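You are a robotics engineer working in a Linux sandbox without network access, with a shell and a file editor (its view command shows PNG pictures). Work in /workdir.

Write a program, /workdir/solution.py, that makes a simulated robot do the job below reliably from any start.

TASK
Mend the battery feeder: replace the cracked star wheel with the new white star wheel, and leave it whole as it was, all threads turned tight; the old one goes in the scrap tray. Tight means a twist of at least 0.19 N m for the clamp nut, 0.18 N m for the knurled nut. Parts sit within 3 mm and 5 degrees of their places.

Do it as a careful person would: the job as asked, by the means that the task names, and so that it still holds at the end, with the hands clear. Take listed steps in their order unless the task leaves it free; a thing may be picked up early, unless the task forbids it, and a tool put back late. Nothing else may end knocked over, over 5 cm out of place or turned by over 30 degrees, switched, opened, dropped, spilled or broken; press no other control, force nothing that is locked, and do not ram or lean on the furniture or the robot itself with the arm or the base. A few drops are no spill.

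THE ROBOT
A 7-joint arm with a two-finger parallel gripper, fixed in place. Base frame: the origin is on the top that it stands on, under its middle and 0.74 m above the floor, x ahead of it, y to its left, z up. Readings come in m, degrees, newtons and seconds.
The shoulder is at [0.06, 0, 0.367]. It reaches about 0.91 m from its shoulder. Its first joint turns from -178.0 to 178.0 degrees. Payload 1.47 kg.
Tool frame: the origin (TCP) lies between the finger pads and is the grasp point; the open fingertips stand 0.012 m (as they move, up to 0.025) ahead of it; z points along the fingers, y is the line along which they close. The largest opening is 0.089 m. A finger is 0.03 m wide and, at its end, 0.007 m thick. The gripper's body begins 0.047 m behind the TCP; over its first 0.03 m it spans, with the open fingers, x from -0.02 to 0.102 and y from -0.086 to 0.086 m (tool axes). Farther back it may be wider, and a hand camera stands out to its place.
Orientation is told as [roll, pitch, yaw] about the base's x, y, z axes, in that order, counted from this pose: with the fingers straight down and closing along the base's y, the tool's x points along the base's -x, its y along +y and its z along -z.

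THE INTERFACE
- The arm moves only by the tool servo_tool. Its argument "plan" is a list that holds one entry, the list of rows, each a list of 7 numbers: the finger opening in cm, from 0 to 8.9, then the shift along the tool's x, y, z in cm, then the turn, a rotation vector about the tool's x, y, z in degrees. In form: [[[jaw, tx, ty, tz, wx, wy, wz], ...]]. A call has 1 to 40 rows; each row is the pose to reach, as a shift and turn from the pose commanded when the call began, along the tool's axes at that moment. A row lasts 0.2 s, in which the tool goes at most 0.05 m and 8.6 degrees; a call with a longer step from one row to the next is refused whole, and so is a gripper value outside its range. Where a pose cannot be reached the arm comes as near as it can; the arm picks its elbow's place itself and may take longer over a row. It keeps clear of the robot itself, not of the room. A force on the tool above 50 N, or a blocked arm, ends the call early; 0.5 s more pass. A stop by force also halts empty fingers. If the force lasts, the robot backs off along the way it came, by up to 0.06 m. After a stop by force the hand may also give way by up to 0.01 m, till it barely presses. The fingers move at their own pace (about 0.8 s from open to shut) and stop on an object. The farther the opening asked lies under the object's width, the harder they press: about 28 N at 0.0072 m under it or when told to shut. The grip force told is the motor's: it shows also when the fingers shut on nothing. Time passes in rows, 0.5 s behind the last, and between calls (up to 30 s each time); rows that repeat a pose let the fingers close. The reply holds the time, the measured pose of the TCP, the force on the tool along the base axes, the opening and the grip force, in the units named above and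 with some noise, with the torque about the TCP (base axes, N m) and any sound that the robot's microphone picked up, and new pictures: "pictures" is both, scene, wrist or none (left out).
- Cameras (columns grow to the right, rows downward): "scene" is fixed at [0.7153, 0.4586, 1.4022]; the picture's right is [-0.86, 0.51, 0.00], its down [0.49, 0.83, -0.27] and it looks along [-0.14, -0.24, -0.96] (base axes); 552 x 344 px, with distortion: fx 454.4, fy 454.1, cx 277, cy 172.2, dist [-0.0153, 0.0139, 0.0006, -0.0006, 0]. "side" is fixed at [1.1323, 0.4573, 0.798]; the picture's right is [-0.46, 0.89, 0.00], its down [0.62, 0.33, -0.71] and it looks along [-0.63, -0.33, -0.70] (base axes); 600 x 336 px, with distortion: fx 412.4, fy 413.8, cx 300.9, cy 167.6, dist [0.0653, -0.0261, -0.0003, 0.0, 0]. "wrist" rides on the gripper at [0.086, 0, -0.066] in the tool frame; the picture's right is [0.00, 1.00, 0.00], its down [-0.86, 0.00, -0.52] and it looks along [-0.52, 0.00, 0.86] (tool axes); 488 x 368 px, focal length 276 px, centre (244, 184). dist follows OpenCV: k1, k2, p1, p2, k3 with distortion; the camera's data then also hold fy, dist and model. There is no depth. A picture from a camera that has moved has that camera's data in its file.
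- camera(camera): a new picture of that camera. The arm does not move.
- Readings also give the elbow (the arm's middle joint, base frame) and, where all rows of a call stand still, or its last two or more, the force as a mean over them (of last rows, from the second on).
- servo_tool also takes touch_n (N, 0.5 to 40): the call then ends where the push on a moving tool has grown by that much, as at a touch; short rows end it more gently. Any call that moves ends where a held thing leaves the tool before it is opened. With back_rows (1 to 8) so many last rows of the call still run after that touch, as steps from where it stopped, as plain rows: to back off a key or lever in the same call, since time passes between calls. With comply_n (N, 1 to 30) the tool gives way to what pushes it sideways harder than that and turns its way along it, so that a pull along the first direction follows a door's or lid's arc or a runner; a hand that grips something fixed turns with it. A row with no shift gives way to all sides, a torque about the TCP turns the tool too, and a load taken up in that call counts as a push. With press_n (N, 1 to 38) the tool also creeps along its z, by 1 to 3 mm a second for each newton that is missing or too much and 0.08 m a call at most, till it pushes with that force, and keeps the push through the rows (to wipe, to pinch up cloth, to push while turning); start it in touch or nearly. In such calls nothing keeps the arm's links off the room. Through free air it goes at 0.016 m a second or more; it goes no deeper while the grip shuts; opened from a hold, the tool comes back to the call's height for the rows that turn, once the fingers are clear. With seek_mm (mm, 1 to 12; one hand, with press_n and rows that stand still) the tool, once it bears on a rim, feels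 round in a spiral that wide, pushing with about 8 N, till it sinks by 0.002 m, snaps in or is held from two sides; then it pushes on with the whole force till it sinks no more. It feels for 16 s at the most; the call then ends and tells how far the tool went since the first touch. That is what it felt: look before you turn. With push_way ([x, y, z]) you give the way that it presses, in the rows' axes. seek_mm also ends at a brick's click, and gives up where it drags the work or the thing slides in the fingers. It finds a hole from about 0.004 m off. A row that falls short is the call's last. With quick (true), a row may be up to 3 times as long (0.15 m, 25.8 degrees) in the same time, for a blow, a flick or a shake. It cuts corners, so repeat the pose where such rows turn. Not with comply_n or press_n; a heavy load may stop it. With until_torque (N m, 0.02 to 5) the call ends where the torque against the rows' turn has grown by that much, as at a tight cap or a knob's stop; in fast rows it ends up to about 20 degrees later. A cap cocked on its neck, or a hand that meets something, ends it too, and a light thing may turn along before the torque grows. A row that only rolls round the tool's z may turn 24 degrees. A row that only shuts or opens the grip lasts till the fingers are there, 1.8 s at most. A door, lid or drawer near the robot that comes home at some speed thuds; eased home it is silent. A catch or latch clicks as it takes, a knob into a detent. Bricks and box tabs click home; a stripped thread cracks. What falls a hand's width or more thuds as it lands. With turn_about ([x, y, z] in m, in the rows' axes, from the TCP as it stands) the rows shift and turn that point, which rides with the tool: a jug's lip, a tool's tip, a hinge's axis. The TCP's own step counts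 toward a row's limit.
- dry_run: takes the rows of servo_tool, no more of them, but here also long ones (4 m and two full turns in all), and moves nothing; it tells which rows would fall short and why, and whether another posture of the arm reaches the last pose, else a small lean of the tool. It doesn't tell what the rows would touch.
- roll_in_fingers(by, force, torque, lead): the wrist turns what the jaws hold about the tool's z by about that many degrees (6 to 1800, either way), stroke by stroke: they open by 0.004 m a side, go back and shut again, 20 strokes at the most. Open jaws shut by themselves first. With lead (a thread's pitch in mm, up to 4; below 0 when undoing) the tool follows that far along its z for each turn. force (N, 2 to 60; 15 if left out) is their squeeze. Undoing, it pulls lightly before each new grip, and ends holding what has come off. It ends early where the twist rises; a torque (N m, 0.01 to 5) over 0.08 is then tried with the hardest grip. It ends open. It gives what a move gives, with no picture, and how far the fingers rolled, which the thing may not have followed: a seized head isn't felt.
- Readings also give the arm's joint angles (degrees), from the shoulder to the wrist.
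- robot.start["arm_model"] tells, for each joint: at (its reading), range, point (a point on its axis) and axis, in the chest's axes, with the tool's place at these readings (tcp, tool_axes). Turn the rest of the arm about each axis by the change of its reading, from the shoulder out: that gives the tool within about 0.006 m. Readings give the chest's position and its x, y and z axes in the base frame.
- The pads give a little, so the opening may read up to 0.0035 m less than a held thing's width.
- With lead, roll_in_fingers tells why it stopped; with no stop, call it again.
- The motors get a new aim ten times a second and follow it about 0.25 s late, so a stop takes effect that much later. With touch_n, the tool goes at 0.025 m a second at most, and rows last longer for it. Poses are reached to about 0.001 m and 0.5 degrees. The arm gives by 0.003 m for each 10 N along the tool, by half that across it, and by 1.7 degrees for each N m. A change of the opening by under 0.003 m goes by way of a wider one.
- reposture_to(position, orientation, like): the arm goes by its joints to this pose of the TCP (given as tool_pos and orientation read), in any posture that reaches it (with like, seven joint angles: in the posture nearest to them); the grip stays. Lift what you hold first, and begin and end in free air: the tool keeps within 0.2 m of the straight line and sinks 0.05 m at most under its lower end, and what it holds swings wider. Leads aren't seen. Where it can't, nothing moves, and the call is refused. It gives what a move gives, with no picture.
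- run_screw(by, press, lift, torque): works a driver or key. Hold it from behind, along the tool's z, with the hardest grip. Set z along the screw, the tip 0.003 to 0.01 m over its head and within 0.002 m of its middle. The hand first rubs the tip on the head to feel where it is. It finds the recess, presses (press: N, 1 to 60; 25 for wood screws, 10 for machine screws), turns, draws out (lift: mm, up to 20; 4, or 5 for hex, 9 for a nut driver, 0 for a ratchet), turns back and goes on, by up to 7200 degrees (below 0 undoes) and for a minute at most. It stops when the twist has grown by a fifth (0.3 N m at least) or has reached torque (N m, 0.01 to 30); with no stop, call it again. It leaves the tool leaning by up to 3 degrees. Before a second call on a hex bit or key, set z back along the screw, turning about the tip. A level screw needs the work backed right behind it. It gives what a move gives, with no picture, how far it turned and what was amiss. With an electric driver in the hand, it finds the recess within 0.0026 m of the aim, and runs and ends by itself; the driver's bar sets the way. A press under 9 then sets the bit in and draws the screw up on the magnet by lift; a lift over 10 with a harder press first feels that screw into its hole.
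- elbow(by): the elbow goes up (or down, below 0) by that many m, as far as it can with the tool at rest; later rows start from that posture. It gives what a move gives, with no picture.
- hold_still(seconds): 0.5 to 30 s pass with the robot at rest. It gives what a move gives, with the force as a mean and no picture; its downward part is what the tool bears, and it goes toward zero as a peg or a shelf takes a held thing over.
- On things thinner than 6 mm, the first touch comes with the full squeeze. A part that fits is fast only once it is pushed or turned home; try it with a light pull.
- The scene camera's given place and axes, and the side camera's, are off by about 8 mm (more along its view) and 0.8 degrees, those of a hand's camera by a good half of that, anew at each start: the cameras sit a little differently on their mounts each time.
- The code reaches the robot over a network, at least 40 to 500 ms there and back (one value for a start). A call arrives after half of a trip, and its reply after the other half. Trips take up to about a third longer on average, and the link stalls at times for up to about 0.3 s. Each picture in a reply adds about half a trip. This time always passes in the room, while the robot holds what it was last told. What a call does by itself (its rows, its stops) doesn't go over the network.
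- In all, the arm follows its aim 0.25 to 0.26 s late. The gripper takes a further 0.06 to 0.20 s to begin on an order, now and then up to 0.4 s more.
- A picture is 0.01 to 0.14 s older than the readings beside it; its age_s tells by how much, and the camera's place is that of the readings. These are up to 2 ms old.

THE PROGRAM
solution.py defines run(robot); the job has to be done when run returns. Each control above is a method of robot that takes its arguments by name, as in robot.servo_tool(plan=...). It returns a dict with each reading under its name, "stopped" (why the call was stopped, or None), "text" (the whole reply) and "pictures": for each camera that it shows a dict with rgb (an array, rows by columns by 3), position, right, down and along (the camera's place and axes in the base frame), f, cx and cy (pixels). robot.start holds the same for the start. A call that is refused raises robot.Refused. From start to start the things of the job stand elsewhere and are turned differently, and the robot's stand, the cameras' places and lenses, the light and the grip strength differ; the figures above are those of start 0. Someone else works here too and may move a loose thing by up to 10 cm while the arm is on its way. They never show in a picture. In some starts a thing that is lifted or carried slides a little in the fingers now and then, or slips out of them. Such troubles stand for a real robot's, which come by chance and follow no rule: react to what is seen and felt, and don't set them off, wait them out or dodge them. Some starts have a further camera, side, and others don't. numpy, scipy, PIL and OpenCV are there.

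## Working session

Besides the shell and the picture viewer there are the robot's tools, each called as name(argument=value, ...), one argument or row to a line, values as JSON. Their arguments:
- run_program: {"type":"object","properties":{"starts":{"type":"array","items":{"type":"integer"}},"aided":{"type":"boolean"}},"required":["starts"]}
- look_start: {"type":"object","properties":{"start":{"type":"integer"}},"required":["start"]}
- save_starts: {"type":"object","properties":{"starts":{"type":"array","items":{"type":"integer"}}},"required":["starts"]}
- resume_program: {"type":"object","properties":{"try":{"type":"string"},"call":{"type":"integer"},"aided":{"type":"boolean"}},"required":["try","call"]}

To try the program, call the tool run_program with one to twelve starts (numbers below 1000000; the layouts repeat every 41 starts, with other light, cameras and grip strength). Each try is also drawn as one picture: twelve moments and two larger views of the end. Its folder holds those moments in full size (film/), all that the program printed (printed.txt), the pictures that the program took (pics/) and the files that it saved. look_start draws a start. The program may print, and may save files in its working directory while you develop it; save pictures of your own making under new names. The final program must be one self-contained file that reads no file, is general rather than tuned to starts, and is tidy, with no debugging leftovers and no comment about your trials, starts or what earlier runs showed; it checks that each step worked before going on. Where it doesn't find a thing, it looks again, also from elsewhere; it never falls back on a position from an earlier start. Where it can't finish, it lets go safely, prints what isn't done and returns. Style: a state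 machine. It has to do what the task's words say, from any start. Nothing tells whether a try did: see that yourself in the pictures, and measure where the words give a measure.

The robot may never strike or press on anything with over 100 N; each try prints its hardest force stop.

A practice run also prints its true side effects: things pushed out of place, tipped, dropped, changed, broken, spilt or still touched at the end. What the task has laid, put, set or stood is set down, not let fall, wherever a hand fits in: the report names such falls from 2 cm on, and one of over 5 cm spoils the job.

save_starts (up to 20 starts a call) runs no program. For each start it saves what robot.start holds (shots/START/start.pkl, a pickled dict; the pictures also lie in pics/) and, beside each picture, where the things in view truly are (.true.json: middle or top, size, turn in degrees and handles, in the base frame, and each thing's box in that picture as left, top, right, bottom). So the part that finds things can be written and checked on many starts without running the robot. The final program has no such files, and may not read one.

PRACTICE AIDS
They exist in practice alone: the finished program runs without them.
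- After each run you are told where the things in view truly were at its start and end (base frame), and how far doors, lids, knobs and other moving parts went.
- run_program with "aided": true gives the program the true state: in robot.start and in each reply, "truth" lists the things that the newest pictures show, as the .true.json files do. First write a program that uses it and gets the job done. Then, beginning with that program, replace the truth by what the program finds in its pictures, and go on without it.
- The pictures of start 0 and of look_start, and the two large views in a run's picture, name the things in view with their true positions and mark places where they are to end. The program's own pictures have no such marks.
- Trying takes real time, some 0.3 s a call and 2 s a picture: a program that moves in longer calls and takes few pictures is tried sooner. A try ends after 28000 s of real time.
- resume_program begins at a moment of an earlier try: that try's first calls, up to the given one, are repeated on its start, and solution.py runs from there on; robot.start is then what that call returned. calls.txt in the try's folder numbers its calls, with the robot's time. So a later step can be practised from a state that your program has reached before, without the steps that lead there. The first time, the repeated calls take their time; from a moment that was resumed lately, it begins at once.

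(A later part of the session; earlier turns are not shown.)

```bash
cd /workdir; cat dev/src/e_bench.py
```

```text
# ---------------------------------------------------------------- the workbench

class Bench:
    """The table's surface, the feeder's pose and the place of every thing that is not held.

    Maps lie in the feeder's frame, turned so that +y is the back, where the leaflet leans.
    """
    CELL = 3 * MM
    HALF = 200
    LEAFLET_SLOPE, LEAFLET_TOP = 2.0, 0.275
    BACK, WALL = 0.3, 0.42    # no part goes behind the first line, and no part of the hand behind the second
    OVERHANG = 0.025    # a wheel may come this much nearer to the table's edge than to a thing

    def __init__(self, feeder, views):
        self.feeder = feeder
        self.local = level_grid((0, 0), self.HALF * self.CELL, self.CELL)
        beyond = (np.abs(self.local) - (0.125, 0.075)).max(2)
        beside = (beyond > 0.015) & (beyond < 0.06)
        self.table, self.seen = np.zeros((2, *beyond.shape), bool)
        tints = []
        for view in views:
            colours, shown = view.flatten(self.to_base(self.local), 0.0)
            tinted = tint(cv2.GaussianBlur(colours, (0, 0), 0.9))
            tints.append(np.median(tinted[beside & shown], 0))
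            self.table |= shown & (np.abs(tinted - tints[-1]) < (0.45, 0.05, 0.07)).all(2)
            self.seen |= shown
        self.table_tint = np.median(tints, 0)
        self.table = self.opened(self.table, 3)
        if np.percentile(self.local[self.table][:, 1], (2, 98)).sum() < 0:
            self.feeder = feeder @ upright(0, 0, 0, 180)
            self.table, self.seen = np.flip([self.table, self.seen], (1, 2)).copy()
        self.places = {part: self.feeder @ part.seat for part in TAKE_OFF}
        self.fitted = set(TAKE_OFF)
        self.spots = {}
        self.snags = []    # poses of the tool that the arm has failed to reach
        self.fixtures = np.zeros(self.table.shape, np.float32)

    def map_fixtures(self):
        """Take what stands unexplained behind the feeder for the leaflet, and add stand and wall."""
        known = self.relief(self.things()) > 0
        self.table |= self.grown(known, 0.009) > 0
        behind = self.opened(self.seen & ~self.table & (self.local[..., 1] > 0.1), 11)
        _, labels, stats, _ = cv2.connectedComponentsWithStats(behind.astype(np.uint8))
        behind &= stats[labels, cv2.CC_STAT_AREA] * self.CELL ** 2 > 0.025
        depth = np.zeros(self.table.shape, np.float32)
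        for row in range(1, len(depth)):
            depth[row] = (depth[row - 1] + self.CELL) * behind[row]
        leaflet = cv2.dilate(depth, np.ones((1, 15), np.uint8)) * self.LEAFLET_SLOPE
        self.fixtures = np.maximum(np.minimum(leaflet, self.LEAFLET_TOP), self.relief([(STAND, np.eye(4))]))
        self.fixtures[self.local[..., 1] > self.WALL] = 1.0
        self.table &= self.local[..., 1] < self.BACK

    @staticmethod
    def opened(image, cells):
        """The map without what is narrower than so many cells."""
        square = np.ones((cells, cells), np.uint8)
        return cv2.morphologyEx(image.astype(np.float32), cv2.MORPH_OPEN, square).astype(image.dtype)

    def grown(self, image, by):
        return widened(image.astype(np.float32), round(by / self.CELL))

    def to_base(self, places):
        return places @ self.feeder[:2, :2].T + self.feeder[:2, 3]

    def cells(self, points):
        """Column and row of points of the base frame."""
        local = (points[..., :2] - self.feeder[:2, 3]) @ self.feeder[:2, :2]
        return np.clip(np.round(local / self.CELL).astype(np.int32) + self.HALF, 0, 2 * self.HALF)

    def read(self, image, points):
        cells = self.cells(points)
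        return image[cells[..., 1], cells[..., 0]]

    def things(self, without=None):
        """Shape and pose of the feeder's frame and of every thing at rest."""
        return [(FRAME, self.feeder)] + [(thing.shape, place) for thing, place in self.places.items()
                                         if thing is not without]

    def relief(self, things):
        heights = np.zeros(self.table.shape, np.float32)
        rims = [apply(place, solid.corners) for shape, place in things for solid in shape if not solid.hole]
        for rim in sorted(rims, key=lambda points: points[:, 2].max()):
            cv2.fillPoly(heights, [cv2.convexHull(self.cells(rim))], float(rim[:, 2].max()))
        return heights

    def heights(self, without=None):
        return np.maximum(self.fixtures, self.relief(self.things(without)))

    def on_stud(self, part, place):
        return gap(place, self.feeder @ part.seat) < 8 * MM and place[2, 3] > part.seat[2, 3] - 5 * MM

    def at_seat(self, part, place):
        seat = self.feeder @ part.seat
        return gap(place, seat) < 2.2 * MM and -3.5 * MM < place[2, 3] - seat[2, 3] < 2.5 * MM and lean_of(place) < 4

    def in_tray(self, place):
        return np.abs(apply(inverse(self.places[TRAY]), place[:3, 3])).max() < 0.05 and place[2, 3] < 0.02

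    @staticmethod
    def on_table(place):
        return abs(place[2, 3]) < 3 * MM and lean_of(place) < 4

    def can_wait(self, part):
        """Whether the part is a nut that lies on the table, where it is in no other part's way."""
        return part.pitch and apply(self.places[part], part.hull)[:, 2].min() < 4 * MM

    def may_rest(self, part, place):
        """Whether the part, at this place, would neither float nor sink into the table, a fixture or its twin."""
        if any(np.linalg.norm(apply(there, part.middle) - apply(place, part.middle)) < 0.012
               for other, there in self.places.items() if other is not part and other.shape is part.shape):
            return False
        body = apply(place, np.vstack([part.hull * (share, share, 1) for share in (1, 0.6, 0.3)]))
        floats = (body[:, 2] - self.read(self.grown(self.heights(part), 0.006), body)).min()
        sinks = (self.read(self.fixtures, body) - body[:, 2]).max()
        return floats < 6 * MM and sinks < 0.02

    def screened(self, part, point, eye):
        """The share of a part with its middle at this point that other things hide from the eye."""
        rim = point + np.c_[ring(0.8 * part.radius, count=8), np.zeros(8)]
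        return np.any([hidden(rim, eye, shape, place, 2 * MM) for shape, place in self.things(part)], 0).mean()

    # ------------------------------------------------------------ seeing

    def coloured(self, thing, colours):
        seen = tint(colours) - self.table_tint
        return ((seen > thing.colour[:, 0]) & (seen < thing.colour[:, 1])).all(-1)

    def stands_out(self, thing, colours):
        """Which colours are the thing's, and not those of the table or of a shadow on it."""
        light, red, blue = np.moveaxis(tint(colours) - self.table_tint, -1, 0)
        return self.coloured(thing, colours) & ((np.abs(blue - red) > 0.055) | (light < -0.85))

    def has_colour(self, view, thing, solid, place):
        pixels = view.project(apply(place, np.c_[0.75 * solid.points, np.full(len(solid.points), solid.top)]))
        shown = view.shows(pixels)
        return shown.mean() > 0.3 and self.coloured(thing, view.sample(pixels[shown])).mean() > 0.5

    def spot(self, view, thing, centre, radius, z=0.0):
        """The pose of a thing that stands upright at this height near the centre, or None."""
        shape, others, reaches = thing.shape, self.things(thing), REACHES
        if thing is TRAY:
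            shape, reaches = TRAY_BLOCK, (24, 16, 8) + REACHES
            view = view.flooded(self.coloured(TRAY, view.smooth))
        taken = [place for other, place in self.places.items()
                 if TRAY not in (thing, other) and other is not thing and abs(place[2, 3] - z) < 5 * MM]

        def measure(start):
            return fit([view], shape, lambda v: start @ upright(v[0], v[1], 0, v[2]), (0.003, 0.003, 6),
                       others, reaches)

        best, least = None, 0.5
        for start in scan(view, shape[0], z, centre, radius, thing.yaws(), 6,
                          lambda colours: self.coloured(thing, colours)):
            if least > 0.75 or any(gap(start, place) < 0.012 for place in taken):
                continue
            if self.has_colour(view, thing, shape[0], start):
                best, least = max((best, least), measure(start), key=SUPPORT)
        if best is None:
            return None
        if thing is BAR:
            return max((measure(best @ upright(x * MM, 0)) for x in range(-15, 16, 3)), key=SUPPORT)[0]
        if shape is WHEEL_SHAPE:
            return max((best, best @ upright(0, 0, 0, 45)),
                       key=lambda place: Trace(view, WHEEL_SHAPE[2:], place, (), 2).support(place))
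        return best

    def suspects(self, view, part, centre):
        """Places where the view shows the part's colour, or a nut's brass, and no known thing explains it."""
        floor = self.opened(self.relief(self.things(part)), 7)
        points = np.dstack([self.to_base(self.local), floor + part.middle[2]])
        near = np.linalg.norm(points[..., :2] - centre, axis=2) < 0.26
        table = near & ~self.opened(~self.table, 49) & (self.fixtures == 0)
        found = []
        for thing, size in [(part, part.radius)] + [(DISC, 7 * MM)] * bool(part.pitch):
            mask = self.stands_out(thing, view.smooth) * view.clear
            covers = [view.silhouette(apply(place, solid.corners))
                      for shape, place in self.things(part) for solid in shape]
            for cover in [cover for cover in covers if (mask & cover).sum() > 0.4 * (view.clear & cover).sum()]:
                mask[widened(cover, 4) > 0] = 0
            share = (view.sample(view.project(points), mask) * table).astype(np.float32)
            share = cv2.GaussianBlur(share, (0, 0), size / 2 / self.CELL)
            found += [(points[peak], share[peak] - 2 * np.linalg.norm(points[peak][:2] - centre))
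                      for peak in islice(peaks_of(share, 0.2, int(2 * part.radius / self.CELL)), 2)]
        return [point for point, _ in sorted(found, key=SUPPORT, reverse=True)]

    def locate(self, views, part, centre):
        """The pose of a part that lies anyhow near the centre, or None."""
        flat = level_grid(centre, 2 * part.radius, part.radius / 12)
        levels = centre[2] + np.arange(-1, 1, 0.07) * max(0.025, 0.7 * part.radius)
        places = np.vstack([np.dstack([flat, np.full(flat.shape[:2], z)]) for z in levels if z > 0])
        floor = np.where(self.grown(self.fixtures, 0.012) > 0, np.inf, self.opened(self.relief(self.things(part)), 7))
        free = places[..., 2] > self.read(floor, places)
        classes = partial(self.stands_out, part), partial(self.coloured, DISC)
        guesses = []
        for attitude, *scores in zip(part.attitudes(),
                                     *(likeness(view, part, centre, places, classes) for view in views)):
            score = np.mean(scores, 0) * free
            guesses.append((shifted(attitude, places.reshape(-1, 3)[score.argmax()]), score.max()))
        best, least, others = None, 1.05, self.things(part)
        for guess, score in sorted(guesses, key=SUPPORT)[-8:]:
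            middle = guess @ pose(part.middle)
            place, _ = fit(views, part.shape, lambda v: middle @ pose(v[:3], v[3:]) @ pose(-part.middle),
                           [0.1 * part.radius] * 3 + [4] * 3, others, REACHES if part.small else (12, 8, 6) + REACHES)
            support = np.mean([Trace(view, part.shape, place, others, 1.5).support(place) for view in views])
            if min(score, support) > 0.35 and score + support > least and self.may_rest(part, place):
                best, least = place, score + support
        return best

    def seated(self, view, part):
        """The part's pose if the view shows it on its seat, else None."""
        seat, others = self.feeder @ part.seat, self.things(part)
        starts = [seat @ upright(0, 0, 0, yaw) for yaw in (part.yaws()[::2] if part.pitch else [0])]
        place, support = max((fit([view], part.shape, lambda v: start @ upright(*v),
                                  (0.4 * MM, 0.4 * MM, 2 * MM, 4), others) for start in starts),
                             key=SUPPORT)
        return place if support > 0.45 and self.at_seat(part, place) else None

    def held(self, view, part, in_hand):
        """The part's pose in the tool's frame as the view shows it, or None."""
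        pad = fingertip(part.span) - 5 * MM

        def measure(guess, spread):
            def place_of(v):
                return view.tool @ pose(v[:3] + (0, 0, pad), (v[3], v[4], 0)) @ pose((0, 0, -pad)) \
                    @ guess @ upright(0, 0, 0, v[5])
            place, support = fit([view], part.shape, place_of, spread)
            return inverse(view.tool) @ place, support

        loose = (3 * MM, 0.7 * MM, 3 * MM, 0.7, 6, 6)
        spins = part.yaws()[::2] if part.pitch else [0]
        best, support = max((measure(in_hand @ upright(0, 0, 0, spin), loose) for spin in spins), key=SUPPORT)
        steady, firm = measure(in_hand @ upright(0, 0, 0, yaw_of(inverse(in_hand) @ best)),
                               (1.5 * MM, 0.5 * MM, 0.2 * MM, 0.2, 0.3, 3))
        if firm > max(0.5, support - 0.04):
            return steady
        if support < 0.65:
            for x, z, tilt in product((0, -5 * MM, 5 * MM), (0, 4 * MM, 8 * MM), (0, -12, 12, -24, 24, -36, 36)):
                guess = pose((x, 0, z + pad), (0, tilt, 0)) @ pose((0, 0, -pad)) @ in_hand
                best, support = max((best, support), measure(guess, loose), key=SUPPORT)
                if support > 0.75:
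                    break
        return best if support > 0.55 else None

    def note(self, thing, place):
        """Record a thing's place, with the turn nearest to the one that it had."""
        if thing in self.places and thing.period:
            turn = yaw_of(self.places[thing]) - yaw_of(place)
            place = place @ upright(0, 0, 0, thing.period * round(turn / thing.period))
        self.places[thing] = place

    def feeder_in(self, view, held=()):
        """The feeder's pose as this view shows it, which takes out the arm's own error there."""
        others = self.things()[1:] + list(held)
        return fit([view], FRAME, lambda v: self.feeder @ upright(v[0], v[1], 0, v[2]),
                   (0.15 * MM, 0.15 * MM, 0.05), others, (2, 1.5))[0]

    # ------------------------------------------------------------ planning

    def effort(self, tool, width, maps):
        """How awkward a pose of the tool is; infinite if it cannot be taken."""
        def clearances(points):
            return np.array([np.min(points[:, 2] - self.read(heights, points)) for heights in maps])

        close, wide = clearances(apply(tool, hand_points(width)))
        if close < -1 * MM:
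            return np.inf
        joints = posture(tool)
        bend, twist, wrist = joints[3], abs(joints[4]), abs(joints[6])
        if not 36 < bend < 174 or twist > 80 or joints[5] < -88 or wrist > 169:
            return np.inf
        if clearances(apply(arm_frames(joints)[0], FOREARM)).min() < 5 * MM:
            return np.inf
        strain = max(0.0, 60 - bend) / 15 + max(0.0, bend - 167) / 5 + (twist / 50) ** 2 + (wrist / 160) ** 4
        strain += max(0.0, twist - 60) / 5 + max(0.0, wrist - 160) / 2
        strain += max(0.0, 22 - abs(joints[0] - azimuth(POLE))) / 3
        snags = sum(gap(tool, snag) < 0.02 and np.linalg.norm(turn_of(inverse(snag) @ tool)) < 25 for snag in self.snags)
        return strain + 2.0 * (wide < -1 * MM) + 6.0 * snags

    def maps(self, without=None):
        """Height maps with a narrow and with a wide berth."""
        heights = self.heights(without)
        return self.grown(heights, 0.003), self.grown(heights, 0.009)

    def ceiling(self, points):
        """The heights that points have to keep in passing; the arm itself goes round its stand's pole."""
        return np.clip(self.read(self.grown(self.heights(), 0.018), points), 0.04, self.LEAFLET_TOP) + 0.018

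    def block(self, place, radius):
        """Keep clear of a place where something unknown was felt."""
        self.table &= np.linalg.norm(self.to_base(self.local) - place[:2, 3], axis=2) > min(radius, 0.07)

    def access(self, part, spot, maps):
        """The share of the hand's turns in which it can hold the part on this spot with ease."""
        return np.mean([self.effort(spot @ part.grip(yaw, part.tilts[0]), part.opening, maps) < 3
                        for yaw in range(0, 360, 180 if part is BAR else 45)])

    def has_spot(self, part):
        """Whether a place is reserved for the part and nothing has come to stand on it or too near."""
        if part not in self.spots or not self.access(part, self.spots[part], self.maps(part)):
            return False
        return not self.read(self.relief(self.things(part)), apply(self.spots[part], part.hull)).any()

    def room(self, heights, overhang=0.0):
        """How far each place is from all that stands on the table, and from the table's edge."""
        free, firm = (cv2.distanceTransform(mask.astype(np.uint8), cv2.DIST_L2, 5) * self.CELL
                      for mask in (heights == 0, self.table))
        return np.minimum(free, firm + overhang)

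    def booked(self, part):
        """The height map as it will be with the other parts on their spots."""
        spots = [(BAR_BERTH if other is BAR else other.shape, spot)
                 for other, spot in self.spots.items() if other is not part]
        return np.maximum(self.heights(part), self.relief(spots))

    def clearings(self, part):
        """Free places for a small part with the most room for a tilted hand."""
        places = self.to_base(self.local)
        stretch = np.abs(np.linalg.norm(places - SHOULDER[:2], axis=2) - 0.52)
        room = self.room(self.heights(part)) * (self.room(self.booked(part)) > part.radius + 0.02) * (stretch < 0.19)
        return [places[peak] for peak in islice(peaks_of(room, 0.03, 20), 10)]

    def choose_spot(self, part):
        """Reserve a free place on the table, near the part's seat, where the hand has room."""
        self.spots.pop(part, None)
        heights = self.booked(part)
        room = self.room(heights, self.OVERHANG * (part.shape is WHEEL_SHAPE))
        places = self.to_base(self.local[::3, ::3].reshape(-1, 2))
        stretch = np.abs(np.linalg.norm(places - SHOULDER[:2], axis=1) - 0.475)
        way = np.linalg.norm(places - (self.feeder @ part.seat)[:2, 3], axis=1)
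        options = []
        for yaw in yaw_of(self.feeder) + (np.arange(0, 180, 30) if part is BAR else np.zeros(1)):
            if part is BAR:
                spine = np.outer(np.linspace(-0.1, 0.1, 9), upright(0, 0, 0, yaw)[:2, 0])
                spare = self.read(room, places[:, None] + spine).min(1) - 0.024
            else:
                spare = self.read(room, places) - part.radius
            cost = way + 6 * np.maximum(0, 0.035 - spare) + 3 * np.maximum(0, stretch - 0.2)
            options += [(cost[k], *places[k], yaw) for k in np.flatnonzero((spare > 0.012) & (stretch < 0.26))]
        maps = self.grown(heights, 0.009), self.grown(heights, 0.021)
        best, least = None, np.inf
        for cost, x, y, yaw in sorted(options):
            if cost >= least:
                break
            spot = upright(x, y, 0, yaw)
            share = self.access(part, spot, maps)
            cost += 0.4 * max(0.0, 0.375 - share)
            if share and cost < least:
                best, least = spot, cost
        if best is None:
            raise Trouble(f"there is no room to put the {part.name} down")
        self.spots[part] = best
```

```bash
cd /workdir; sed -n 1,420p dev/src/f_job.py
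```

```text
# ---------------------------------------------------------------- the job

class State(Enum):
    SURVEY = auto()
    CHOOSE = auto()
    SEARCH = auto()
    UNSCREW = auto()
    PICK_UP = auto()
    RETRIEVE = auto()
    DRAG = auto()
    PUT_DOWN = auto()
    LAY_DOWN = auto()
    FIT = auto()
    START_THREAD = auto()
    RUN_DOWN = auto()
    TIGHTEN = auto()
    INSPECT = auto()
    RECOVER = auto()
    GIVE_UP = auto()
    DONE = auto()


class Job:
    """One method for each state; each returns the next state or raises Trouble."""
    STROKE = 150        # the last joint swings this far either way while turning a nut
    TIGHT = (0.29, 0.26, 0.23)    # N m, aimed at grip by grip; all have a margin over what is asked
    TILTS = range(-30, 46, 15)    # of the tool, for turning a toppled part
    MOST_ATTEMPTS = 16    # grips and troubles with any one part
    FETCHING = (State.SEARCH, State.RETRIEVE, State.DRAG)

    def __init__(self, robot):
        self.robot, self.arm = robot, Arm(robot)
        self.bench = None
        self.part = self.target = self.in_hand = None
        self.stud = None
        self.lost, self.put_off = set(), set()
        self.scrapped = False
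        self.attempts = Counter()

    def run(self):
        state = State.SURVEY
        while state is not State.DONE:
            try:
                state = getattr(self, state.name.lower())()
            except (Trouble, self.robot.Refused) as trouble:
                self.note_trouble(trouble)
                if state in self.FETCHING and self.in_hand is None and self.part in TAKE_OFF[:-1]:
                    self.put_off.add(self.part)
                state = State.RECOVER
            if self.attempts[self.part] > self.MOST_ATTEMPTS and state is not State.DONE:
                state = State.GIVE_UP

    def note_trouble(self, trouble):
        print(f"Trouble: {trouble}.")
        self.attempts[self.part] += 1

    # ------------------------------------------------------------ moving

    def check(self):
        """Make sure that the last move ran to its end and that a held part is still there."""
        if self.in_hand is not None and not self.holding():
            raise Trouble(f"the {self.part.name} has left the fingers")
        if self.arm.stopped:
            raise Trouble(f"the arm was stopped: {self.arm.stopped}")

    def holding(self):
        return abs(self.arm.width - self.part.span) < 5 * MM and self.arm.reading["finger_force"] > 5

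    @contextmanager
    def heading_for(self, goal):
        """If the way to this pose fails, see to it that later plans avoid the pose."""
        try:
            yield
        except (Trouble, self.robot.Refused):
            if self.bench and (self.in_hand is None or self.holding()):
                self.bench.snags.append(goal)
            raise

    def go(self, goal, step=0.04):
        for _ in range(2):
            self.arm.move(goal, step)
            self.check()
            if np.linalg.norm(self.arm.tool[:3, 3] - goal[:3, 3]) < 5 * MM:
                return
        raise Trouble("the arm falls short")

    def rise(self, by, step=0.04):
        self.go(shifted(self.arm.tool, by * UP), step)

    def ease(self, by):
        """Shift the tool slowly, and stop if it catches on something."""
        self.arm.move(shifted(self.arm.tool, by), 0.005, touch_n=14)
        self.check()

    def load(self):
        """Points on the underside of the held part, in the tool's frame."""
        if self.in_hand is None:
            return np.zeros((0, 3))
        return apply(self.in_hand, self.part.hull)

    def headroom(self, goal, points):
        """How high both ends of a swing must be for the arm and for points on the tool to clear all."""
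        path = self.arm.sweep(goal)
        levels = np.linspace(path[0][1][2, 3], path[-1][1][2, 3], len(path))
        riders = np.array([np.vstack([apply(forearm, FOREARM), apply(tool, points)]) - level * UP
                           for (forearm, tool), level in zip(path, levels)])
        ceiling = self.bench.ceiling(riders) if self.bench else Bench.LEAFLET_TOP + 0.02
        return float(np.max(ceiling - riders[..., 2]))

    def travel(self, goal, opening=None):
        """Go up, across and down to a pose, clear of all that stands on the table."""
        arm = self.arm
        arm.raise_elbow()
        points = np.vstack([hand_points(max(arm.width, opening or 0)), self.load()])
        hover = goal
        for _ in range(3):
            height = self.headroom(hover, points)
            hover = shifted(goal, max(0.0, height - goal[2, 3]) * UP)
            if arm.tool[2, 3] < height - 4 * MM:
                self.rise(height - arm.tool[2, 3])
        with self.heading_for(goal):
            arm.swing(hover)
            self.check()
        if opening is not None:
            arm.jaw = opening
        if np.linalg.norm(arm.tool[:3, 3] - goal[:3, 3]) > 3 * MM:
            self.go(goal, 0.025)

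    def settle(self, goal):
        """Take out what is left of the arm's error at this pose."""
        for _ in range(3):
            error = inverse(self.arm.tool) @ goal
            if np.linalg.norm(error[:3, 3]) < 0.45 * MM and np.linalg.norm(turn_of(error)) < 0.5:
                return
            self.arm.move(goal)
            self.check()

    def reach_down(self, goal):
        """Bring the open fingers down round a part, feeling for anything in the way."""
        with self.heading_for(goal):
            self.go(shifted(goal, 0.026 * UP), 0.02)
            self.arm.move(shifted(goal, 0.004 * UP), 0.005, touch_n=6)
            self.check()
        self.settle(goal)

    def foot(self):
        """The height of the held part's foot."""
        return (self.arm.tool @ self.in_hand)[2, 3]

    def feel_down(self, z, force):
        """Lower the held part till it touches something or its foot is at z."""
        self.arm.move(shifted(self.arm.tool, (z - self.foot()) * UP), 0.003, touch_n=force)
        if not self.holding():
            self.check()

    def easiest(self, places, in_hand, maps, wrist=None):
        """Of these poses of the part, the one that suits the hand best, and its effort."""
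        def effort(place):
            tool = place @ inverse(in_hand)
            turn = wrist_angle(tool) - (wrist_angle(self.arm.tool) if wrist is None else wrist)
            return self.bench.effort(tool, self.part.opening, maps) + abs(turn) / (400 if wrist is None else 10)
        return min(((place, effort(place)) for place in places), key=lambda option: option[1])

    # ------------------------------------------------------------ gripping

    def take(self, place, tool):
        """Grip the part, which lies at this place, with the tool at that pose, and lift it clear."""
        part, arm, bench = self.part, self.arm, self.bench
        self.attempts[part] += 1
        self.reach_down(tool)
        arm.set_jaw(0.0)
        if not self.holding():
            raise Trouble(f"the fingers did not get the {part.name}")
        self.in_hand = inverse(arm.tool) @ place
        self.in_hand[1, 3] = 0.0
        del bench.places[part]
        bench.fitted.discard(part)
        self.lift_clear()

    def lift_clear(self):
        """Ease the held part off its stud, or off its place and out from under the robot's mounting plate."""
        if self.bench.on_stud(self.part, self.arm.tool @ self.in_hand):
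            self.ease(max(self.part.stud_top + 4 * MM - self.foot(), 5 * MM) * UP)
            return
        self.ease(0.025 * UP)
        corners = STAND[0].outline
        offsets = apply(self.arm.tool, self.load())[:, :2] - corners.mean(0)
        beyond = np.abs(offsets) - np.ptp(corners, axis=0) / 2
        if beyond.max(1).min() < 3 * MM:
            axis = beyond.mean(0).argmax()
            self.ease(np.eye(3)[axis] * np.copysign(6 * MM - beyond[:, axis].min(), offsets[:, axis].mean()))

    def let_go(self):
        self.bench.places[self.part] = self.arm.tool @ self.in_hand
        self.in_hand = None
        self.arm.set_jaw(self.part.opening)

    def look_at_held(self):
        """Measure how the part lies in the fingers. Returns the view, or None if it cannot tell."""
        view = self.arm.look()
        self.check()
        seen = self.bench.held(view, self.part, self.in_hand)
        if seen is None:
            return None
        self.in_hand = seen
        return view

    def destinations(self, kind):
        """The poses that the part may be given on its seat, in the tray or on the table."""
        part, bench = self.part, self.bench
        if kind == "seat":
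            place, step = bench.feeder @ part.seat, 15 if part.pitch or not part.period else part.period
        elif kind == "tray":
            tray = bench.places[TRAY]
            reach = gap(tray, pose(SHOULDER))
            reach += np.clip(np.clip(reach, 0.235, 0.815) - reach, -0.01, 0.01)
            place, step = upright(*polar(reach, azimuth(tray[:3, 3])), TRAY_FLOOR), 15
        else:
            if not bench.has_spot(part):
                bench.choose_spot(part)
            place, step = bench.spots[part], 180 if part is BAR else 15
        return [place @ upright(0, 0, 0, yaw) for yaw in range(0, 360, step)]

    def plan_grip(self):
        """The grip that serves both where the part is and where it goes, or None."""
        part, bench = self.part, self.bench
        place, maps = bench.places[part], bench.maps(part)
        yaws = range(0, 360, 180 if part is BAR else 15)
        shifts = [(0, 0, 0)]
        if part not in bench.fitted and not bench.on_table(place):
            shifts = [(x, 0, z) for x in ((0, 42, -42) if part is BAR else (0,)) for z in (0, 2, 4)]
        for shift, self.target in product(np.array(shifts) * MM, dict.fromkeys((self.target, "table"))):
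            places = self.destinations(self.target)
            best, least, there = None, np.inf, {}
            for tilt, yaw in product(part.tilts, yaws):
                if abs(tilt) / 12 > least or tilt and part.pitch and self.target == "seat":
                    continue
                grip, kind = shifted(part.grip(yaw, tilt), shift), (tilt, yaw % (360 // len(places)))
                effort = self.easiest([place], inverse(grip), maps)[1] + abs(tilt) / 12
                if effort < least and kind not in there:
                    there[kind] = self.easiest(places, inverse(grip), maps)[1]
                if effort + there.get(kind, 0) < least:
                    best, least = grip, effort + there[kind]
            if best is not None:
                return best
        return None

    def layings(self):
        """The poses of the tool in which it can lay a small part down.

        Each comes with its effort, and with that of the grip that would go on turning the part there.
        """
        part, maps, options = self.part, self.bench.maps(self.part), []
        for place, yaw in product(self.bench.clearings(part), range(0, 360, 30)):
            point = np.r_[place, part.radius + 4 * MM]
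            again = self.bench.effort(part.pinch(point, yaw, self.TILTS[-1]), part.opening, maps)
            for tool in (part.pinch(point, yaw, tilt) for tilt in self.TILTS[:3]):
                options.append((tool, self.bench.effort(tool, part.opening, maps), min(again, 15)))
        return [option for option in options if np.isfinite(option[1])]

    def best_laying(self, layings, in_hand):
        """The one that leaves the part upright, else on its rim, else on its head; and its cost."""
        fingers = np.vstack(finger_sections(self.part.span, 1))
        best, least = None, np.inf
        for tool, cost, again in layings:
            place = tool @ in_hand
            lean = lean_of(place)
            if lean < 22:
                cost += lean / 4
            elif 75 < lean < 110 and place[:2, 2] @ tool[:2, 0] < 0:
                cost += 15 + again + abs(lean - 90) / 4
            elif lean > 165:
                cost += 50 + again + (180 - lean) / 4
            else:
                continue
            if cost < least:
                fall = apply(place, self.part.hull)[:, 2].min() - apply(tool, fingers)[:, 2].min()
                best, least = min((best, least), (tool, cost + max(0.0, fall / MM)), key=SUPPORT)
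        return best, least

    def plan_turn(self):
        """The grip on a toppled part with which it can be turned toward upright, or None."""
        part, bench = self.part, self.bench
        place, maps, layings = bench.places[part], bench.maps(part), self.layings()
        axis, core = place[:3, 2], apply(place, (0, 0, part.middle[2] + part.shape[0].foot / 3))
        best, least = None, np.inf
        for yaw, tilt, slide in product(range(0, 360, 15), self.TILTS, range(-12, 13, 4)):
            tool = part.pinch(core, bearing(axis) + yaw, tilt, slide * MM)
            if abs(tool[:3, 1] @ axis) > 0.2:
                continue
            effort = bench.effort(shifted(tool, -2.5 * MM * UP), part.opening, maps) + abs(slide) / 8
            if effort < least:
                effort += self.best_laying(layings, inverse(tool) @ place)[1]
            if effort < least:
                best, least = inverse(place) @ tool, effort
        return best

    def plan_drag(self):
        """The tool's pose on top of a hemmed-in part, and the level shift that takes the part into the open."""
        part, bench = self.part, self.bench
        hull, maps, heights = apply(bench.places[part], part.hull), bench.maps(part), bench.heights(part)
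        top = hull[hull[:, 2] > hull[:, 2].max() - 3 * MM].mean(0)
        room = bench.room(heights * (heights > hull[:, 2].min() + 4 * MM))
        best, most = None, -np.inf
        for heading, lean, yaw, ahead in product(range(0, 360, 15), (0, 25, 50), range(0, 360, 90), (0, 0.2)):
            way = apply(upright(0, 0, 0, heading), (0.03, 0, 0))
            tool = pressing(top + ahead * way, heading, lean, yaw)
            spare = [bench.read(room, hull + share * way) for share in (0.3, 0.6, 1)]
            gain = (np.min(spare, 1).sum() + np.mean(spare)) / (3 * MM) - lean / 20 - 20 * ahead
            if gain > most:
                gain -= max(bench.effort(shifted(tool, share * way), 0.0, maps) for share in (0, 0.5, 1))
            if gain > most:
                best, most = (tool, way), gain
        if best is None or part in bench.fitted:
            raise Trouble(f"the hand has no room to get at the {part.name}")
        return best

    # ------------------------------------------------------------ looking

    def rough_feeder(self):
        """The feeder's rough pose, from any camera; the arm moves aside if it hides the bar."""
        pictures = self.robot.start["pictures"]
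        names = sorted(pictures, key=lambda name: name == "wrist")
        for swing in (None, 0, 50, -50, 90, -90):
            if swing is not None:
                self.travel(hand_at(*polar(0.42, swing), 0.42, 120))
                pictures = {name: self.robot.camera(camera=name)["pictures"][name] for name in names}
            for name in names:
                feeder = yellow_bar(View(pictures[name]))
                if feeder is not None:
                    return feeder
        raise Trouble("the feeder is not to be seen")

    def circle(self, centre, z, aside):
        """Views of a place from four sides; aside sets the hand off so that it shifts as it turns."""
        arm, views = self.arm, []
        across = upright(0, 0, 0, azimuth(centre))[:2, 1]
        for wrist in sorted((-135, -45, 45, 135), reverse=arm.joints[6] > 0):
            x, y = centre - np.sign(wrist) * aside * across
            goal = hand_at(x, y, z, wrist)
            if aside:
                self.travel(goal, WIDEST)
            elif views:
                arm.roll(wrist - wrist_angle(arm.tool))
                self.check()
            else:
                self.go(goal)
            views.append(arm.look())
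        return views

    def vantages(self, centre, heights=(0.24, 0.33), level=0.0, part=None):
        """Poses from which the hand camera overlooks a place, or a part there, the handiest first."""
        maps, poses = self.bench.maps(), []
        for wrist, z in product((-150, -90, -30, 30, 90, 150), heights):
            place = centre + (0.45 * (z - level) - 0.05) * hand_at(*centre, z, wrist)[:2, 0] - SHOULDER[:2]
            reach = np.linalg.norm(place)
            tool = hand_at(*(SHOULDER[:2] + place * np.clip(reach, 0.3, 0.72 - 0.35 * z) / reach), z, wrist)
            sight = apply(inverse(tool), (*centre, level)) - CAMERA
            off = np.hypot(np.degrees(np.arctan2(-sight[0], sight[2])) - 25,
                           np.degrees(np.arctan2(sight[1], np.hypot(sight[0], sight[2]))))
            screened = self.bench.screened(part, np.r_[centre, level], apply(tool, CAMERA)) if part else 0
            if screened < 0.7 and self.bench.effort(tool, WIDEST, maps) < 2 and all(wrist != other[1] for other in poses):
                poses.append((off + 80 * screened + abs(wrist - wrist_angle(self.arm.tool)) / 15, wrist, tool))
        return [tool for _, _, tool in sorted(poses, key=lambda option: option[0])]

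    def views_from(self, tools):
        for tool in tools:
            self.travel(tool, WIDEST)
            yield self.arm.look()

    def overviews(self, last):
        """Yield views of a place from three sides, then views of all the table, each with its centre."""
        areas = self.bench.to_base(np.array(list(product((0.25, 0, -0.25), (-0.08, 0.2)))))
        areas = sorted(areas, key=lambda centre: np.linalg.norm(centre - last))
        for centre, looks in [(last, 3)] + [(centre, 2) for centre in areas]:
            for view in self.views_from(self.vantages(centre)[:looks]):
                yield view, centre

    def find_tray(self):
        bench = self.bench
        for view, centre in self.overviews(bench.places.get(TRAY, bench.feeder)[:2, 3]):
            place = bench.spot(view, TRAY, centre, 0.25)
            if place is not None:
                bench.note(TRAY, place)
                return
        raise Trouble("the scrap tray is not to be seen")

    def examine(self, part, point):
        """The part's pose if close views from three sides show it near this point, else None."""
        heights = point[2] + 0.7 * part.radius + np.array([0.09, 0.15, 0.21])
        views = list(self.views_from(self.vantages(point[:2], heights, point[2], part)[:3]))
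        return self.bench.locate(views, part, point) if len(views) > 1 else None

    def leads(self, part):
        """Yield the points where a lost part may be, the likeliest first."""
        bench = self.bench
        last = bench.places.get(part, bench.feeder @ part.seat)
        middle, seat = apply(last, part.middle), bench.feeder @ part.seat
        bench.places[part] = upright(*middle[:2])
        if gap(last, seat) < 0.02:
            yield apply(seat, part.middle)
        below = np.r_[middle[:2], bench.read(bench.heights(part), middle) + part.middle[2]]
        if middle[2] < 0.04:
            yield below
        for count, (view, centre) in enumerate(self.overviews(middle[:2]), 1):
            yield from bench.suspects(view, part, centre)
            if count == 3:
                yield below

    def find(self, part):
        """Look closely wherever the part may be, and record how it lies."""
        bench, tried = self.bench, []
        for point in self.leads(part):
            if any(np.linalg.norm(point - other) < part.radius + 5 * MM for other in tried):
                continue
            tried.append(point)
            place = self.examine(part, point)
            if place is None:
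```

```bash
cd /workdir; sed -n 420,820p dev/src/f_job.py; cat dev/src/g_*.py 2>/dev/null
```

```text
            if place is None:
                continue
            if bench.at_seat(part, place) and not part.pitch:
                bench.fitted.add(part)
                place = bench.feeder @ part.seat
            elif bench.on_table(place):
                place = upright(*place[:2, 3], 0, yaw_of(place))
            bench.places[part] = place
            if part is CRACKED:
                self.scrapped &= bench.in_tray(place)
            return
        self.attempts[part] += self.MOST_ATTEMPTS // 2
        raise Trouble(f"the {part.name} is not to be seen")

    # ------------------------------------------------------------ states

    def survey(self):
        """Find the feeder, calibrate the hand camera on it and map the table."""
        arm = self.arm
        rough = self.rough_feeder()
        high = self.circle(rough[:2, 3], 0.33, 0.07)
        sightings = [trace for trace in (sight_feeder(view, rough, 0.06) for view in high) if trace]
        if len(sightings) < 2:
            raise Trouble("the hand camera does not make the feeder out")
        arm.mount, feeder, _ = calibrate(sightings, rough)
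        self.go(hand_at(*feeder[:2, 3], 0.33, wrist_angle(arm.tool)))
        views = high + self.circle(feeder[:2, 3], 0.2, 0.0)
        for view in views:
            view.set_mount(arm.mount)
        sightings = [trace for trace in (sight_feeder(view, feeder, 0) for view in views) if trace]
        arm.mount, feeder, miss = calibrate(sightings, feeder)
        if len(sightings) < 6 or miss > 0.7:
            raise Trouble("the views of the feeder do not agree")
        for view in views:
            view.set_mount(arm.mount)
        bench = Bench(feeder, high)
        for thing in (TRAY, WHITE):
            seen = (bench.spot(view, thing, feeder[:2, 3], 0.45) for view in high)
            place = next((place for place in seen if place is not None), None)
            if place is None:
                self.lost.add(thing)
            else:
                bench.note(thing, place)
        bench.map_fixtures()
        for part in (BLUE, BAR, DISC, KNOB, SPACER, RIGHT_NUT, LEFT_NUT):
            bench.choose_spot(part)
        self.bench = bench
        return State.CHOOSE

    def choose(self):
        """Pick the next step from where the parts are.

        A part that has gone astray comes first; if that fails, it is put off till the feeder is stripped.
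        A toppled nut waits for its turn, when the table is emptier.
        """
        bench = self.bench
        stripping = CRACKED in bench.fitted
        if not stripping:
            self.put_off.clear()
        if self.lost - self.put_off:
            return State.SEARCH
        loose = [part for part in [CRACKED] * (not self.scrapped) + PUT_ON if part not in bench.fitted | self.put_off]
        astray = [part for part in loose if not bench.on_table(bench.places[part])]
        queue = [part for part in astray if not bench.can_wait(part)]
        queue += [part for part in TAKE_OFF if part in bench.fitted] if stripping else loose
        if not queue:
            return State.INSPECT
        self.part = part = queue[0]
        if part is CRACKED:
            self.find_tray()
            self.target = "tray"
        else:
            self.target = "table" if stripping or part in astray else "seat"
        if part.pitch and bench.on_stud(part, bench.places[part]):
            return State.UNSCREW
        return State.RETRIEVE if part in astray else State.PICK_UP

    def search(self):
        thing = next(iter(self.lost - self.put_off))
        if thing is TRAY:
            self.find_tray()
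        else:
            self.part = thing
            self.find(thing)
        self.lost.remove(thing)
        return State.CHOOSE

    def unscrew(self):
        """Turn a nut off its stud, stroke by stroke, till a light pull lifts it."""
        part, arm, bench = self.part, self.arm, self.bench
        rise = max(0.0, bench.places[part][2, 3] - part.seat[2, 3])
        z = (part.seat @ part.grip(0))[2, 3] + rise
        self.travel(hand_at(*(bench.feeder @ part.seat)[:2, 3], z + 0.05, self.STROKE), part.opening)
        view = arm.look()
        if part in bench.fitted and bench.seated(view, part) is None:
            bench.fitted.remove(part)
            raise Trouble(f"the {part.name} does not show on its seat")
        place = shifted(bench.feeder_in(view) @ part.seat, rise * UP)
        self.reach_down(hand_at(*place[:2, 3], z, self.STROKE))
        in_hand = inverse(arm.tool) @ place
        in_hand[:2, 3] = 0.0
        swing = 2 * self.STROKE
        lead = part.pitch * swing / 360
        for stroke in range(1, 15):
            arm.jaw = 0.0
            arm.roll(-swing, -lead, wait=1)
            bench.fitted.discard(part)
            self.check()
            if abs(arm.width - part.span) > 4 * MM:
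                raise Trouble(f"the fingers did not get the {part.name}")
            if rise + stroke * MM > 4.5 * MM and not self.resists_pull():
                self.in_hand = in_hand
                del bench.places[part]
                self.rise(0.012, 0.006)
                return State.PUT_DOWN
            self.swing_open(self.STROKE, z + np.clip(7 * MM - rise, 0, 0.9 * lead * stroke))
        raise Trouble(f"the {part.name} does not come off")

    def swing_open(self, wrist, z):
        """Open the fingers round a nut and turn the last joint to this angle, ending at height z."""
        arm = self.arm
        arm.jaw = self.part.span + 10 * MM
        arm.roll(wrist - arm.joints[6], arm.tool[2, 3] - z, wait=1)
        self.check()

    def resists_pull(self, slack=0.0):
        """Pull lightly on the gripped nut; if its thread holds it, go back."""
        arm, pull = self.arm, 4.4 * MM
        arm.send([(0, 0, -pull - slack, 0, 0, 0)] * 4)
        holds = arm.reading.get("mean force", arm.reading["contact_force"])[2] < -3
        if holds:
            arm.send([(0, 0, pull, 0, 0, 0)])
        return holds

    def pick_up(self):
        """Look at the part from right above it, grip it and lift it clear."""
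        part, arm, bench = self.part, self.arm, self.bench
        for _ in range(4):
            grip, before = self.plan_grip(), bench.places[part]
            if grip is None:
                return State.DRAG
            self.travel(shifted(before @ grip, 0.06 * UP), part.opening)
            view = arm.look()
            if part in bench.fitted:
                place = bench.seated(view, part)
            else:
                place = bench.spot(view, part, before[:2, 3], 0.13, before[2, 3])
            if place is None:
                bench.fitted.discard(part)
                raise Trouble(f"the {part.name} is not where it was")
            if part in bench.fitted:
                place = upright(*place[:2, 3], part.seat[2, 3], yaw_of(place))
            bench.note(part, place)
            place = bench.places[part]
            if part.pitch or not part.period:
                grip = upright(0, 0, 0, yaw_of(before) - yaw_of(place)) @ grip
            if gap(place, before) < 8 * MM and abs(wrap(hand_yaw(place @ grip) - hand_yaw(arm.tool))) < 8:
                break
        else:
            raise Trouble(f"the {part.name} does not stay put")
        if part not in bench.fitted:
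            bench.spots[part] = place
        self.take(place, place @ grip)
        return State.FIT if self.target == "seat" else State.PUT_DOWN

    def retrieve(self):
        """Pick up a part that has fallen on something or has toppled."""
        part, place = self.part, self.bench.places[self.part]
        toppled = part.small and lean_of(place) > 35
        grip = self.plan_turn() if toppled else self.plan_grip()
        if grip is None:
            return State.DRAG
        self.travel(shifted(place @ grip, 0.05 * UP), part.opening)
        self.take(place, place @ grip)
        return State.LAY_DOWN if toppled else State.PUT_DOWN

    def drag(self):
        """Draw a part that the fingers cannot get round into the open, under their shut tips."""
        arm = self.arm
        tool, way = self.plan_drag()
        self.attempts[self.part] += 2
        self.travel(shifted(tool, 0.04 * UP), 0.0)
        arm.move(shifted(tool, -8 * MM * UP), 0.003, touch_n=2)
        arm.move(shifted(arm.tool, way), 0.003, press_n=4, push_way=(-arm.tool[2, :3]).tolist())
        self.lost.add(self.part)
        self.rise(0.04, 0.01)
        return State.SEARCH

    def lay_down(self):
        """Lay down a small part that is held aslant, as near to upright as the hand can tilt."""
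        tool, _ = self.best_laying(self.layings(), self.in_hand)
        if tool is None:
            raise Trouble(f"the hand has no room to lay the {self.part.name} down")
        self.travel(shifted(tool, 0.025 * UP))
        self.feel_down(self.foot() - 0.045, 3.5)
        self.let_go()
        self.lost.add(self.part)
        self.rise(0.04, 0.008)
        return State.SEARCH

    def put_down(self):
        """Set the held part down, in the tray or at its spot on the table."""
        part, arm, bench = self.part, self.arm, self.bench
        place, effort = self.easiest(self.destinations(self.target), self.in_hand, bench.maps())
        if not np.isfinite(effort):
            if part.small and lean_of(self.in_hand) < 160:
                return State.LAY_DOWN
            self.target = "table"
            bench.choose_spot(part)
            raise Trouble(f"the hand has no room to set the {part.name} down")
        self.travel(shifted(place @ inverse(self.in_hand), 0.045 * UP))
        yaw = hand_yaw(arm.tool)
        measured = self.look_at_held() is not None
        place = place @ upright(0, 0, 0, yaw - hand_yaw(place @ inverse(self.in_hand)))
        self.go(shifted(place @ inverse(self.in_hand), 0.038 * UP))
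        self.feel_down(place[2, 3] - 6 * MM, 3.5)
        if not measured:
            self.feel_down(place[2, 3] - 6 * MM, 7)
        elif self.foot() > place[2, 3] + 5 * MM:
            self.rise(0.03, 0.01)
            bench.block(place, part.radius)
            self.target = "table"
            bench.choose_spot(part)
            raise Trouble(f"something is in the way of the {part.name}")
        self.let_go()
        bench.spots.pop(part, None)
        bench.places[part] = upright(*bench.places[part][:2, 3], place[2, 3], yaw_of(bench.places[part]))
        self.scrapped |= self.target == "tray"
        self.rise(0.06, 0.02)
        seen = bench.spot(arm.look(), part, place[:2, 3], 0.03, place[2, 3])
        if seen is None:
            raise Trouble(f"the {part.name} is not where it was set down")
        bench.note(part, seen)
        return State.CHOOSE

    def fit(self):
        """Line the held part up over its stud and lower it."""
        part, arm, bench = self.part, self.arm, self.bench
        places = self.destinations("seat")
        seat, effort = self.easiest(places, self.in_hand, bench.maps(), -self.STROKE if part.pitch else None)
        lift = (part.stud_top - seat[2, 3]) * UP
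        self.travel(shifted(seat @ inverse(self.in_hand), lift + 0.012 * UP))
        view = self.look_at_held()
        if view is None or not self.fit_to_use():
            self.target = "table"
            return State.PUT_DOWN
        seat = bench.feeder_in(view, [(part.shape, view.tool @ self.in_hand)]) @ inverse(bench.feeder) @ seat
        if part.pitch or not part.period:
            seat = seat @ upright(0, 0, 0, hand_yaw(arm.tool) - hand_yaw(seat @ inverse(self.in_hand)))
        home = seat @ inverse(self.in_hand)
        self.go(shifted(home, lift + 7 * MM * UP), 0.004)
        self.settle(shifted(home, lift + 3 * MM * UP))
        self.stud = seat[:2, 3]
        if part.pitch:
            self.feel_down(seat[2, 3], 4)
            return State.START_THREAD
        self.feel_down(seat[2, 3] - 4 * MM, 9)
        for _ in range(2):
            if self.foot() < seat[2, 3] + 1.5 * MM:
                break
            arm.rest(3, press_n=8, seek_mm=3, push_way=(-arm.tool[2, :3]).tolist())
            self.feel_down(seat[2, 3] - 4 * MM, 9)
        if self.foot() > seat[2, 3] + 1.5 * MM:
            raise Trouble(f"the {part.name} does not go on")
        self.let_go()
        return self.confirm_seated()

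    def fit_to_use(self):
        """Whether the held part lies well enough in the fingers to be fitted as it is."""
        lean = 180 - lean_of(self.in_hand)
        if self.part.pitch:
            return lean < 2.5 and np.linalg.norm(self.in_hand[:2, 3]) < 2.5 * MM
        return True

    def confirm_seated(self):
        part, bench = self.part, self.bench
        bench.places[part] = bench.feeder @ part.seat
        self.rise(0.06, 0.02)
        place = bench.seated(self.arm.look(), part)
        if place is None:
            place = self.examine(part, apply(bench.places[part], part.middle))
        if place is None or not bench.at_seat(part, place):
            raise Trouble(f"the {part.name} does not show on its seat")
        bench.fitted.add(part)
        bench.spots.pop(part, None)
        return State.CHOOSE

    def start_thread(self):
        """Give the nut its first turn under a light push, and try the thread by a pull."""
        part, arm = self.part, self.arm
        swing, press = 2 * self.STROKE, 2 * MM
        arm.send([(0, 0, press, 0, 0, 0)])
        arm.roll(swing, part.pitch * swing / 360, rate=8.2, until_torque=0.12,
                 turn_about=self.in_hand[:3, 3].tolist())
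        self.check()
        if not self.resists_pull(press):
            raise Trouble(f"the {part.name} has not caught its thread")
        self.let_go()
        self.settle(hand(*self.stud, arm.tool[2, 3], hand_yaw(arm.tool)))
        return State.RUN_DOWN

    def run_down(self):
        """Turn the nut on, stroke by stroke, till the twist rises."""
        part, arm = self.part, self.arm
        swing = 2 * self.STROKE
        lead = part.pitch * swing / 360
        z, lowest = arm.tool[2, 3], (part.seat @ part.grip(0))[2, 3]
        for _ in range(12):
            self.swing_open(-self.STROKE, max(z, lowest))
            arm.jaw = 0.0
            arm.roll(swing, lead, wait=1, until_torque=0.1)
            if abs(arm.width - part.span) > 4 * MM:
                raise Trouble(f"the fingers did not get the {part.name}")
            if arm.stopped:
                return State.TIGHTEN
            z -= 0.9 * lead
        raise Trouble(f"the {part.name} does not come down to its seat")

    def tighten(self):
        """Turn on in small steps till the twist is high enough at two of them running."""
        part, arm = self.part, self.arm
        for enough in self.TIGHT:
            self.swing_open(-30, (part.seat @ part.grip(0))[2, 3] + 0.5 * MM)
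            idle = arm.twist
            arm.set_jaw(0.0)
            idle = (idle + arm.twist) / 3
            twists = [0.0]
            while arm.joints[6] < 60:
                arm.roll(6 if twists[-1] < 0.07 else 3)
                self.check()
                twists.append(arm.twist - idle)
                if np.mean(twists[-2:]) > enough or twists[-1] > enough + 0.12:
                    arm.set_jaw(part.opening)
                    return self.confirm_seated()
            if np.mean(twists[-5:]) < 0.06 and max(twists) < 0.15:
                self.note_trouble(f"the {part.name} is not down yet")
                return State.RUN_DOWN
        raise Trouble(f"the {part.name} does not come tight")

    def inspect(self):
        """Make sure that the cracked wheel is still in the tray, and leave the hand clear."""
        bench = self.bench
        self.part = CRACKED
        self.find_tray()
        if bench.spot(self.arm.look(), CRACKED, bench.places[TRAY][:2, 3], 0.04, TRAY_FLOOR) is None:
            self.find(CRACKED)
        if not self.scrapped:
            raise Trouble("the cracked star wheel is not in the tray")
        self.rise(max(0.0, 0.3 - self.arm.tool[2, 3]))
        print("The feeder is mended and the cracked star wheel is in the scrap tray.")
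        return State.DONE

    def recover(self):
        """Get the hand clear and go on from what it holds."""
        arm, part, bench = self.arm, self.part, self.bench
        if bench is None:
            return State.SURVEY
        if self.in_hand is not None and self.holding():
            with suppress(Trouble):
                self.lift_clear()
                self.target = "table"
                return State.PUT_DOWN
        if self.in_hand is not None:
            self.let_go()
        elif part is not None:
            arm.set_jaw(part.opening)
        if part is not None and part not in bench.fitted:
            self.lost.add(part)
        if arm.tool[2, 3] < 0.22:
            self.rise(0.05, 0.01)
        return State.CHOOSE

    def give_up(self):
        """Set down whatever is held, clear the hand and tell what is left to do."""
        arm, bench = self.arm, self.bench
        if self.in_hand is not None and self.holding():
            self.target = "table"
            with suppress(Trouble, self.robot.Refused):
                self.put_down()
        with suppress(Trouble, self.robot.Refused):
            if self.in_hand is not None:
                if self.holding():
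                    self.feel_down(-6 * MM, 4)
                self.let_go()
            self.ease(0.06 * UP)
            self.rise(max(0.0, 0.25 - arm.tool[2, 3]))
        left = [] if self.scrapped else ["the cracked star wheel is not in the scrap tray"]
        left += [f"the {part.name} is not in place" for part in PUT_ON if bench and part not in bench.fitted]
        print(f"Not done: {'; '.join(left) or 'the last check'}.")
        return State.DONE


def run(robot):
    Job(robot).run()
```

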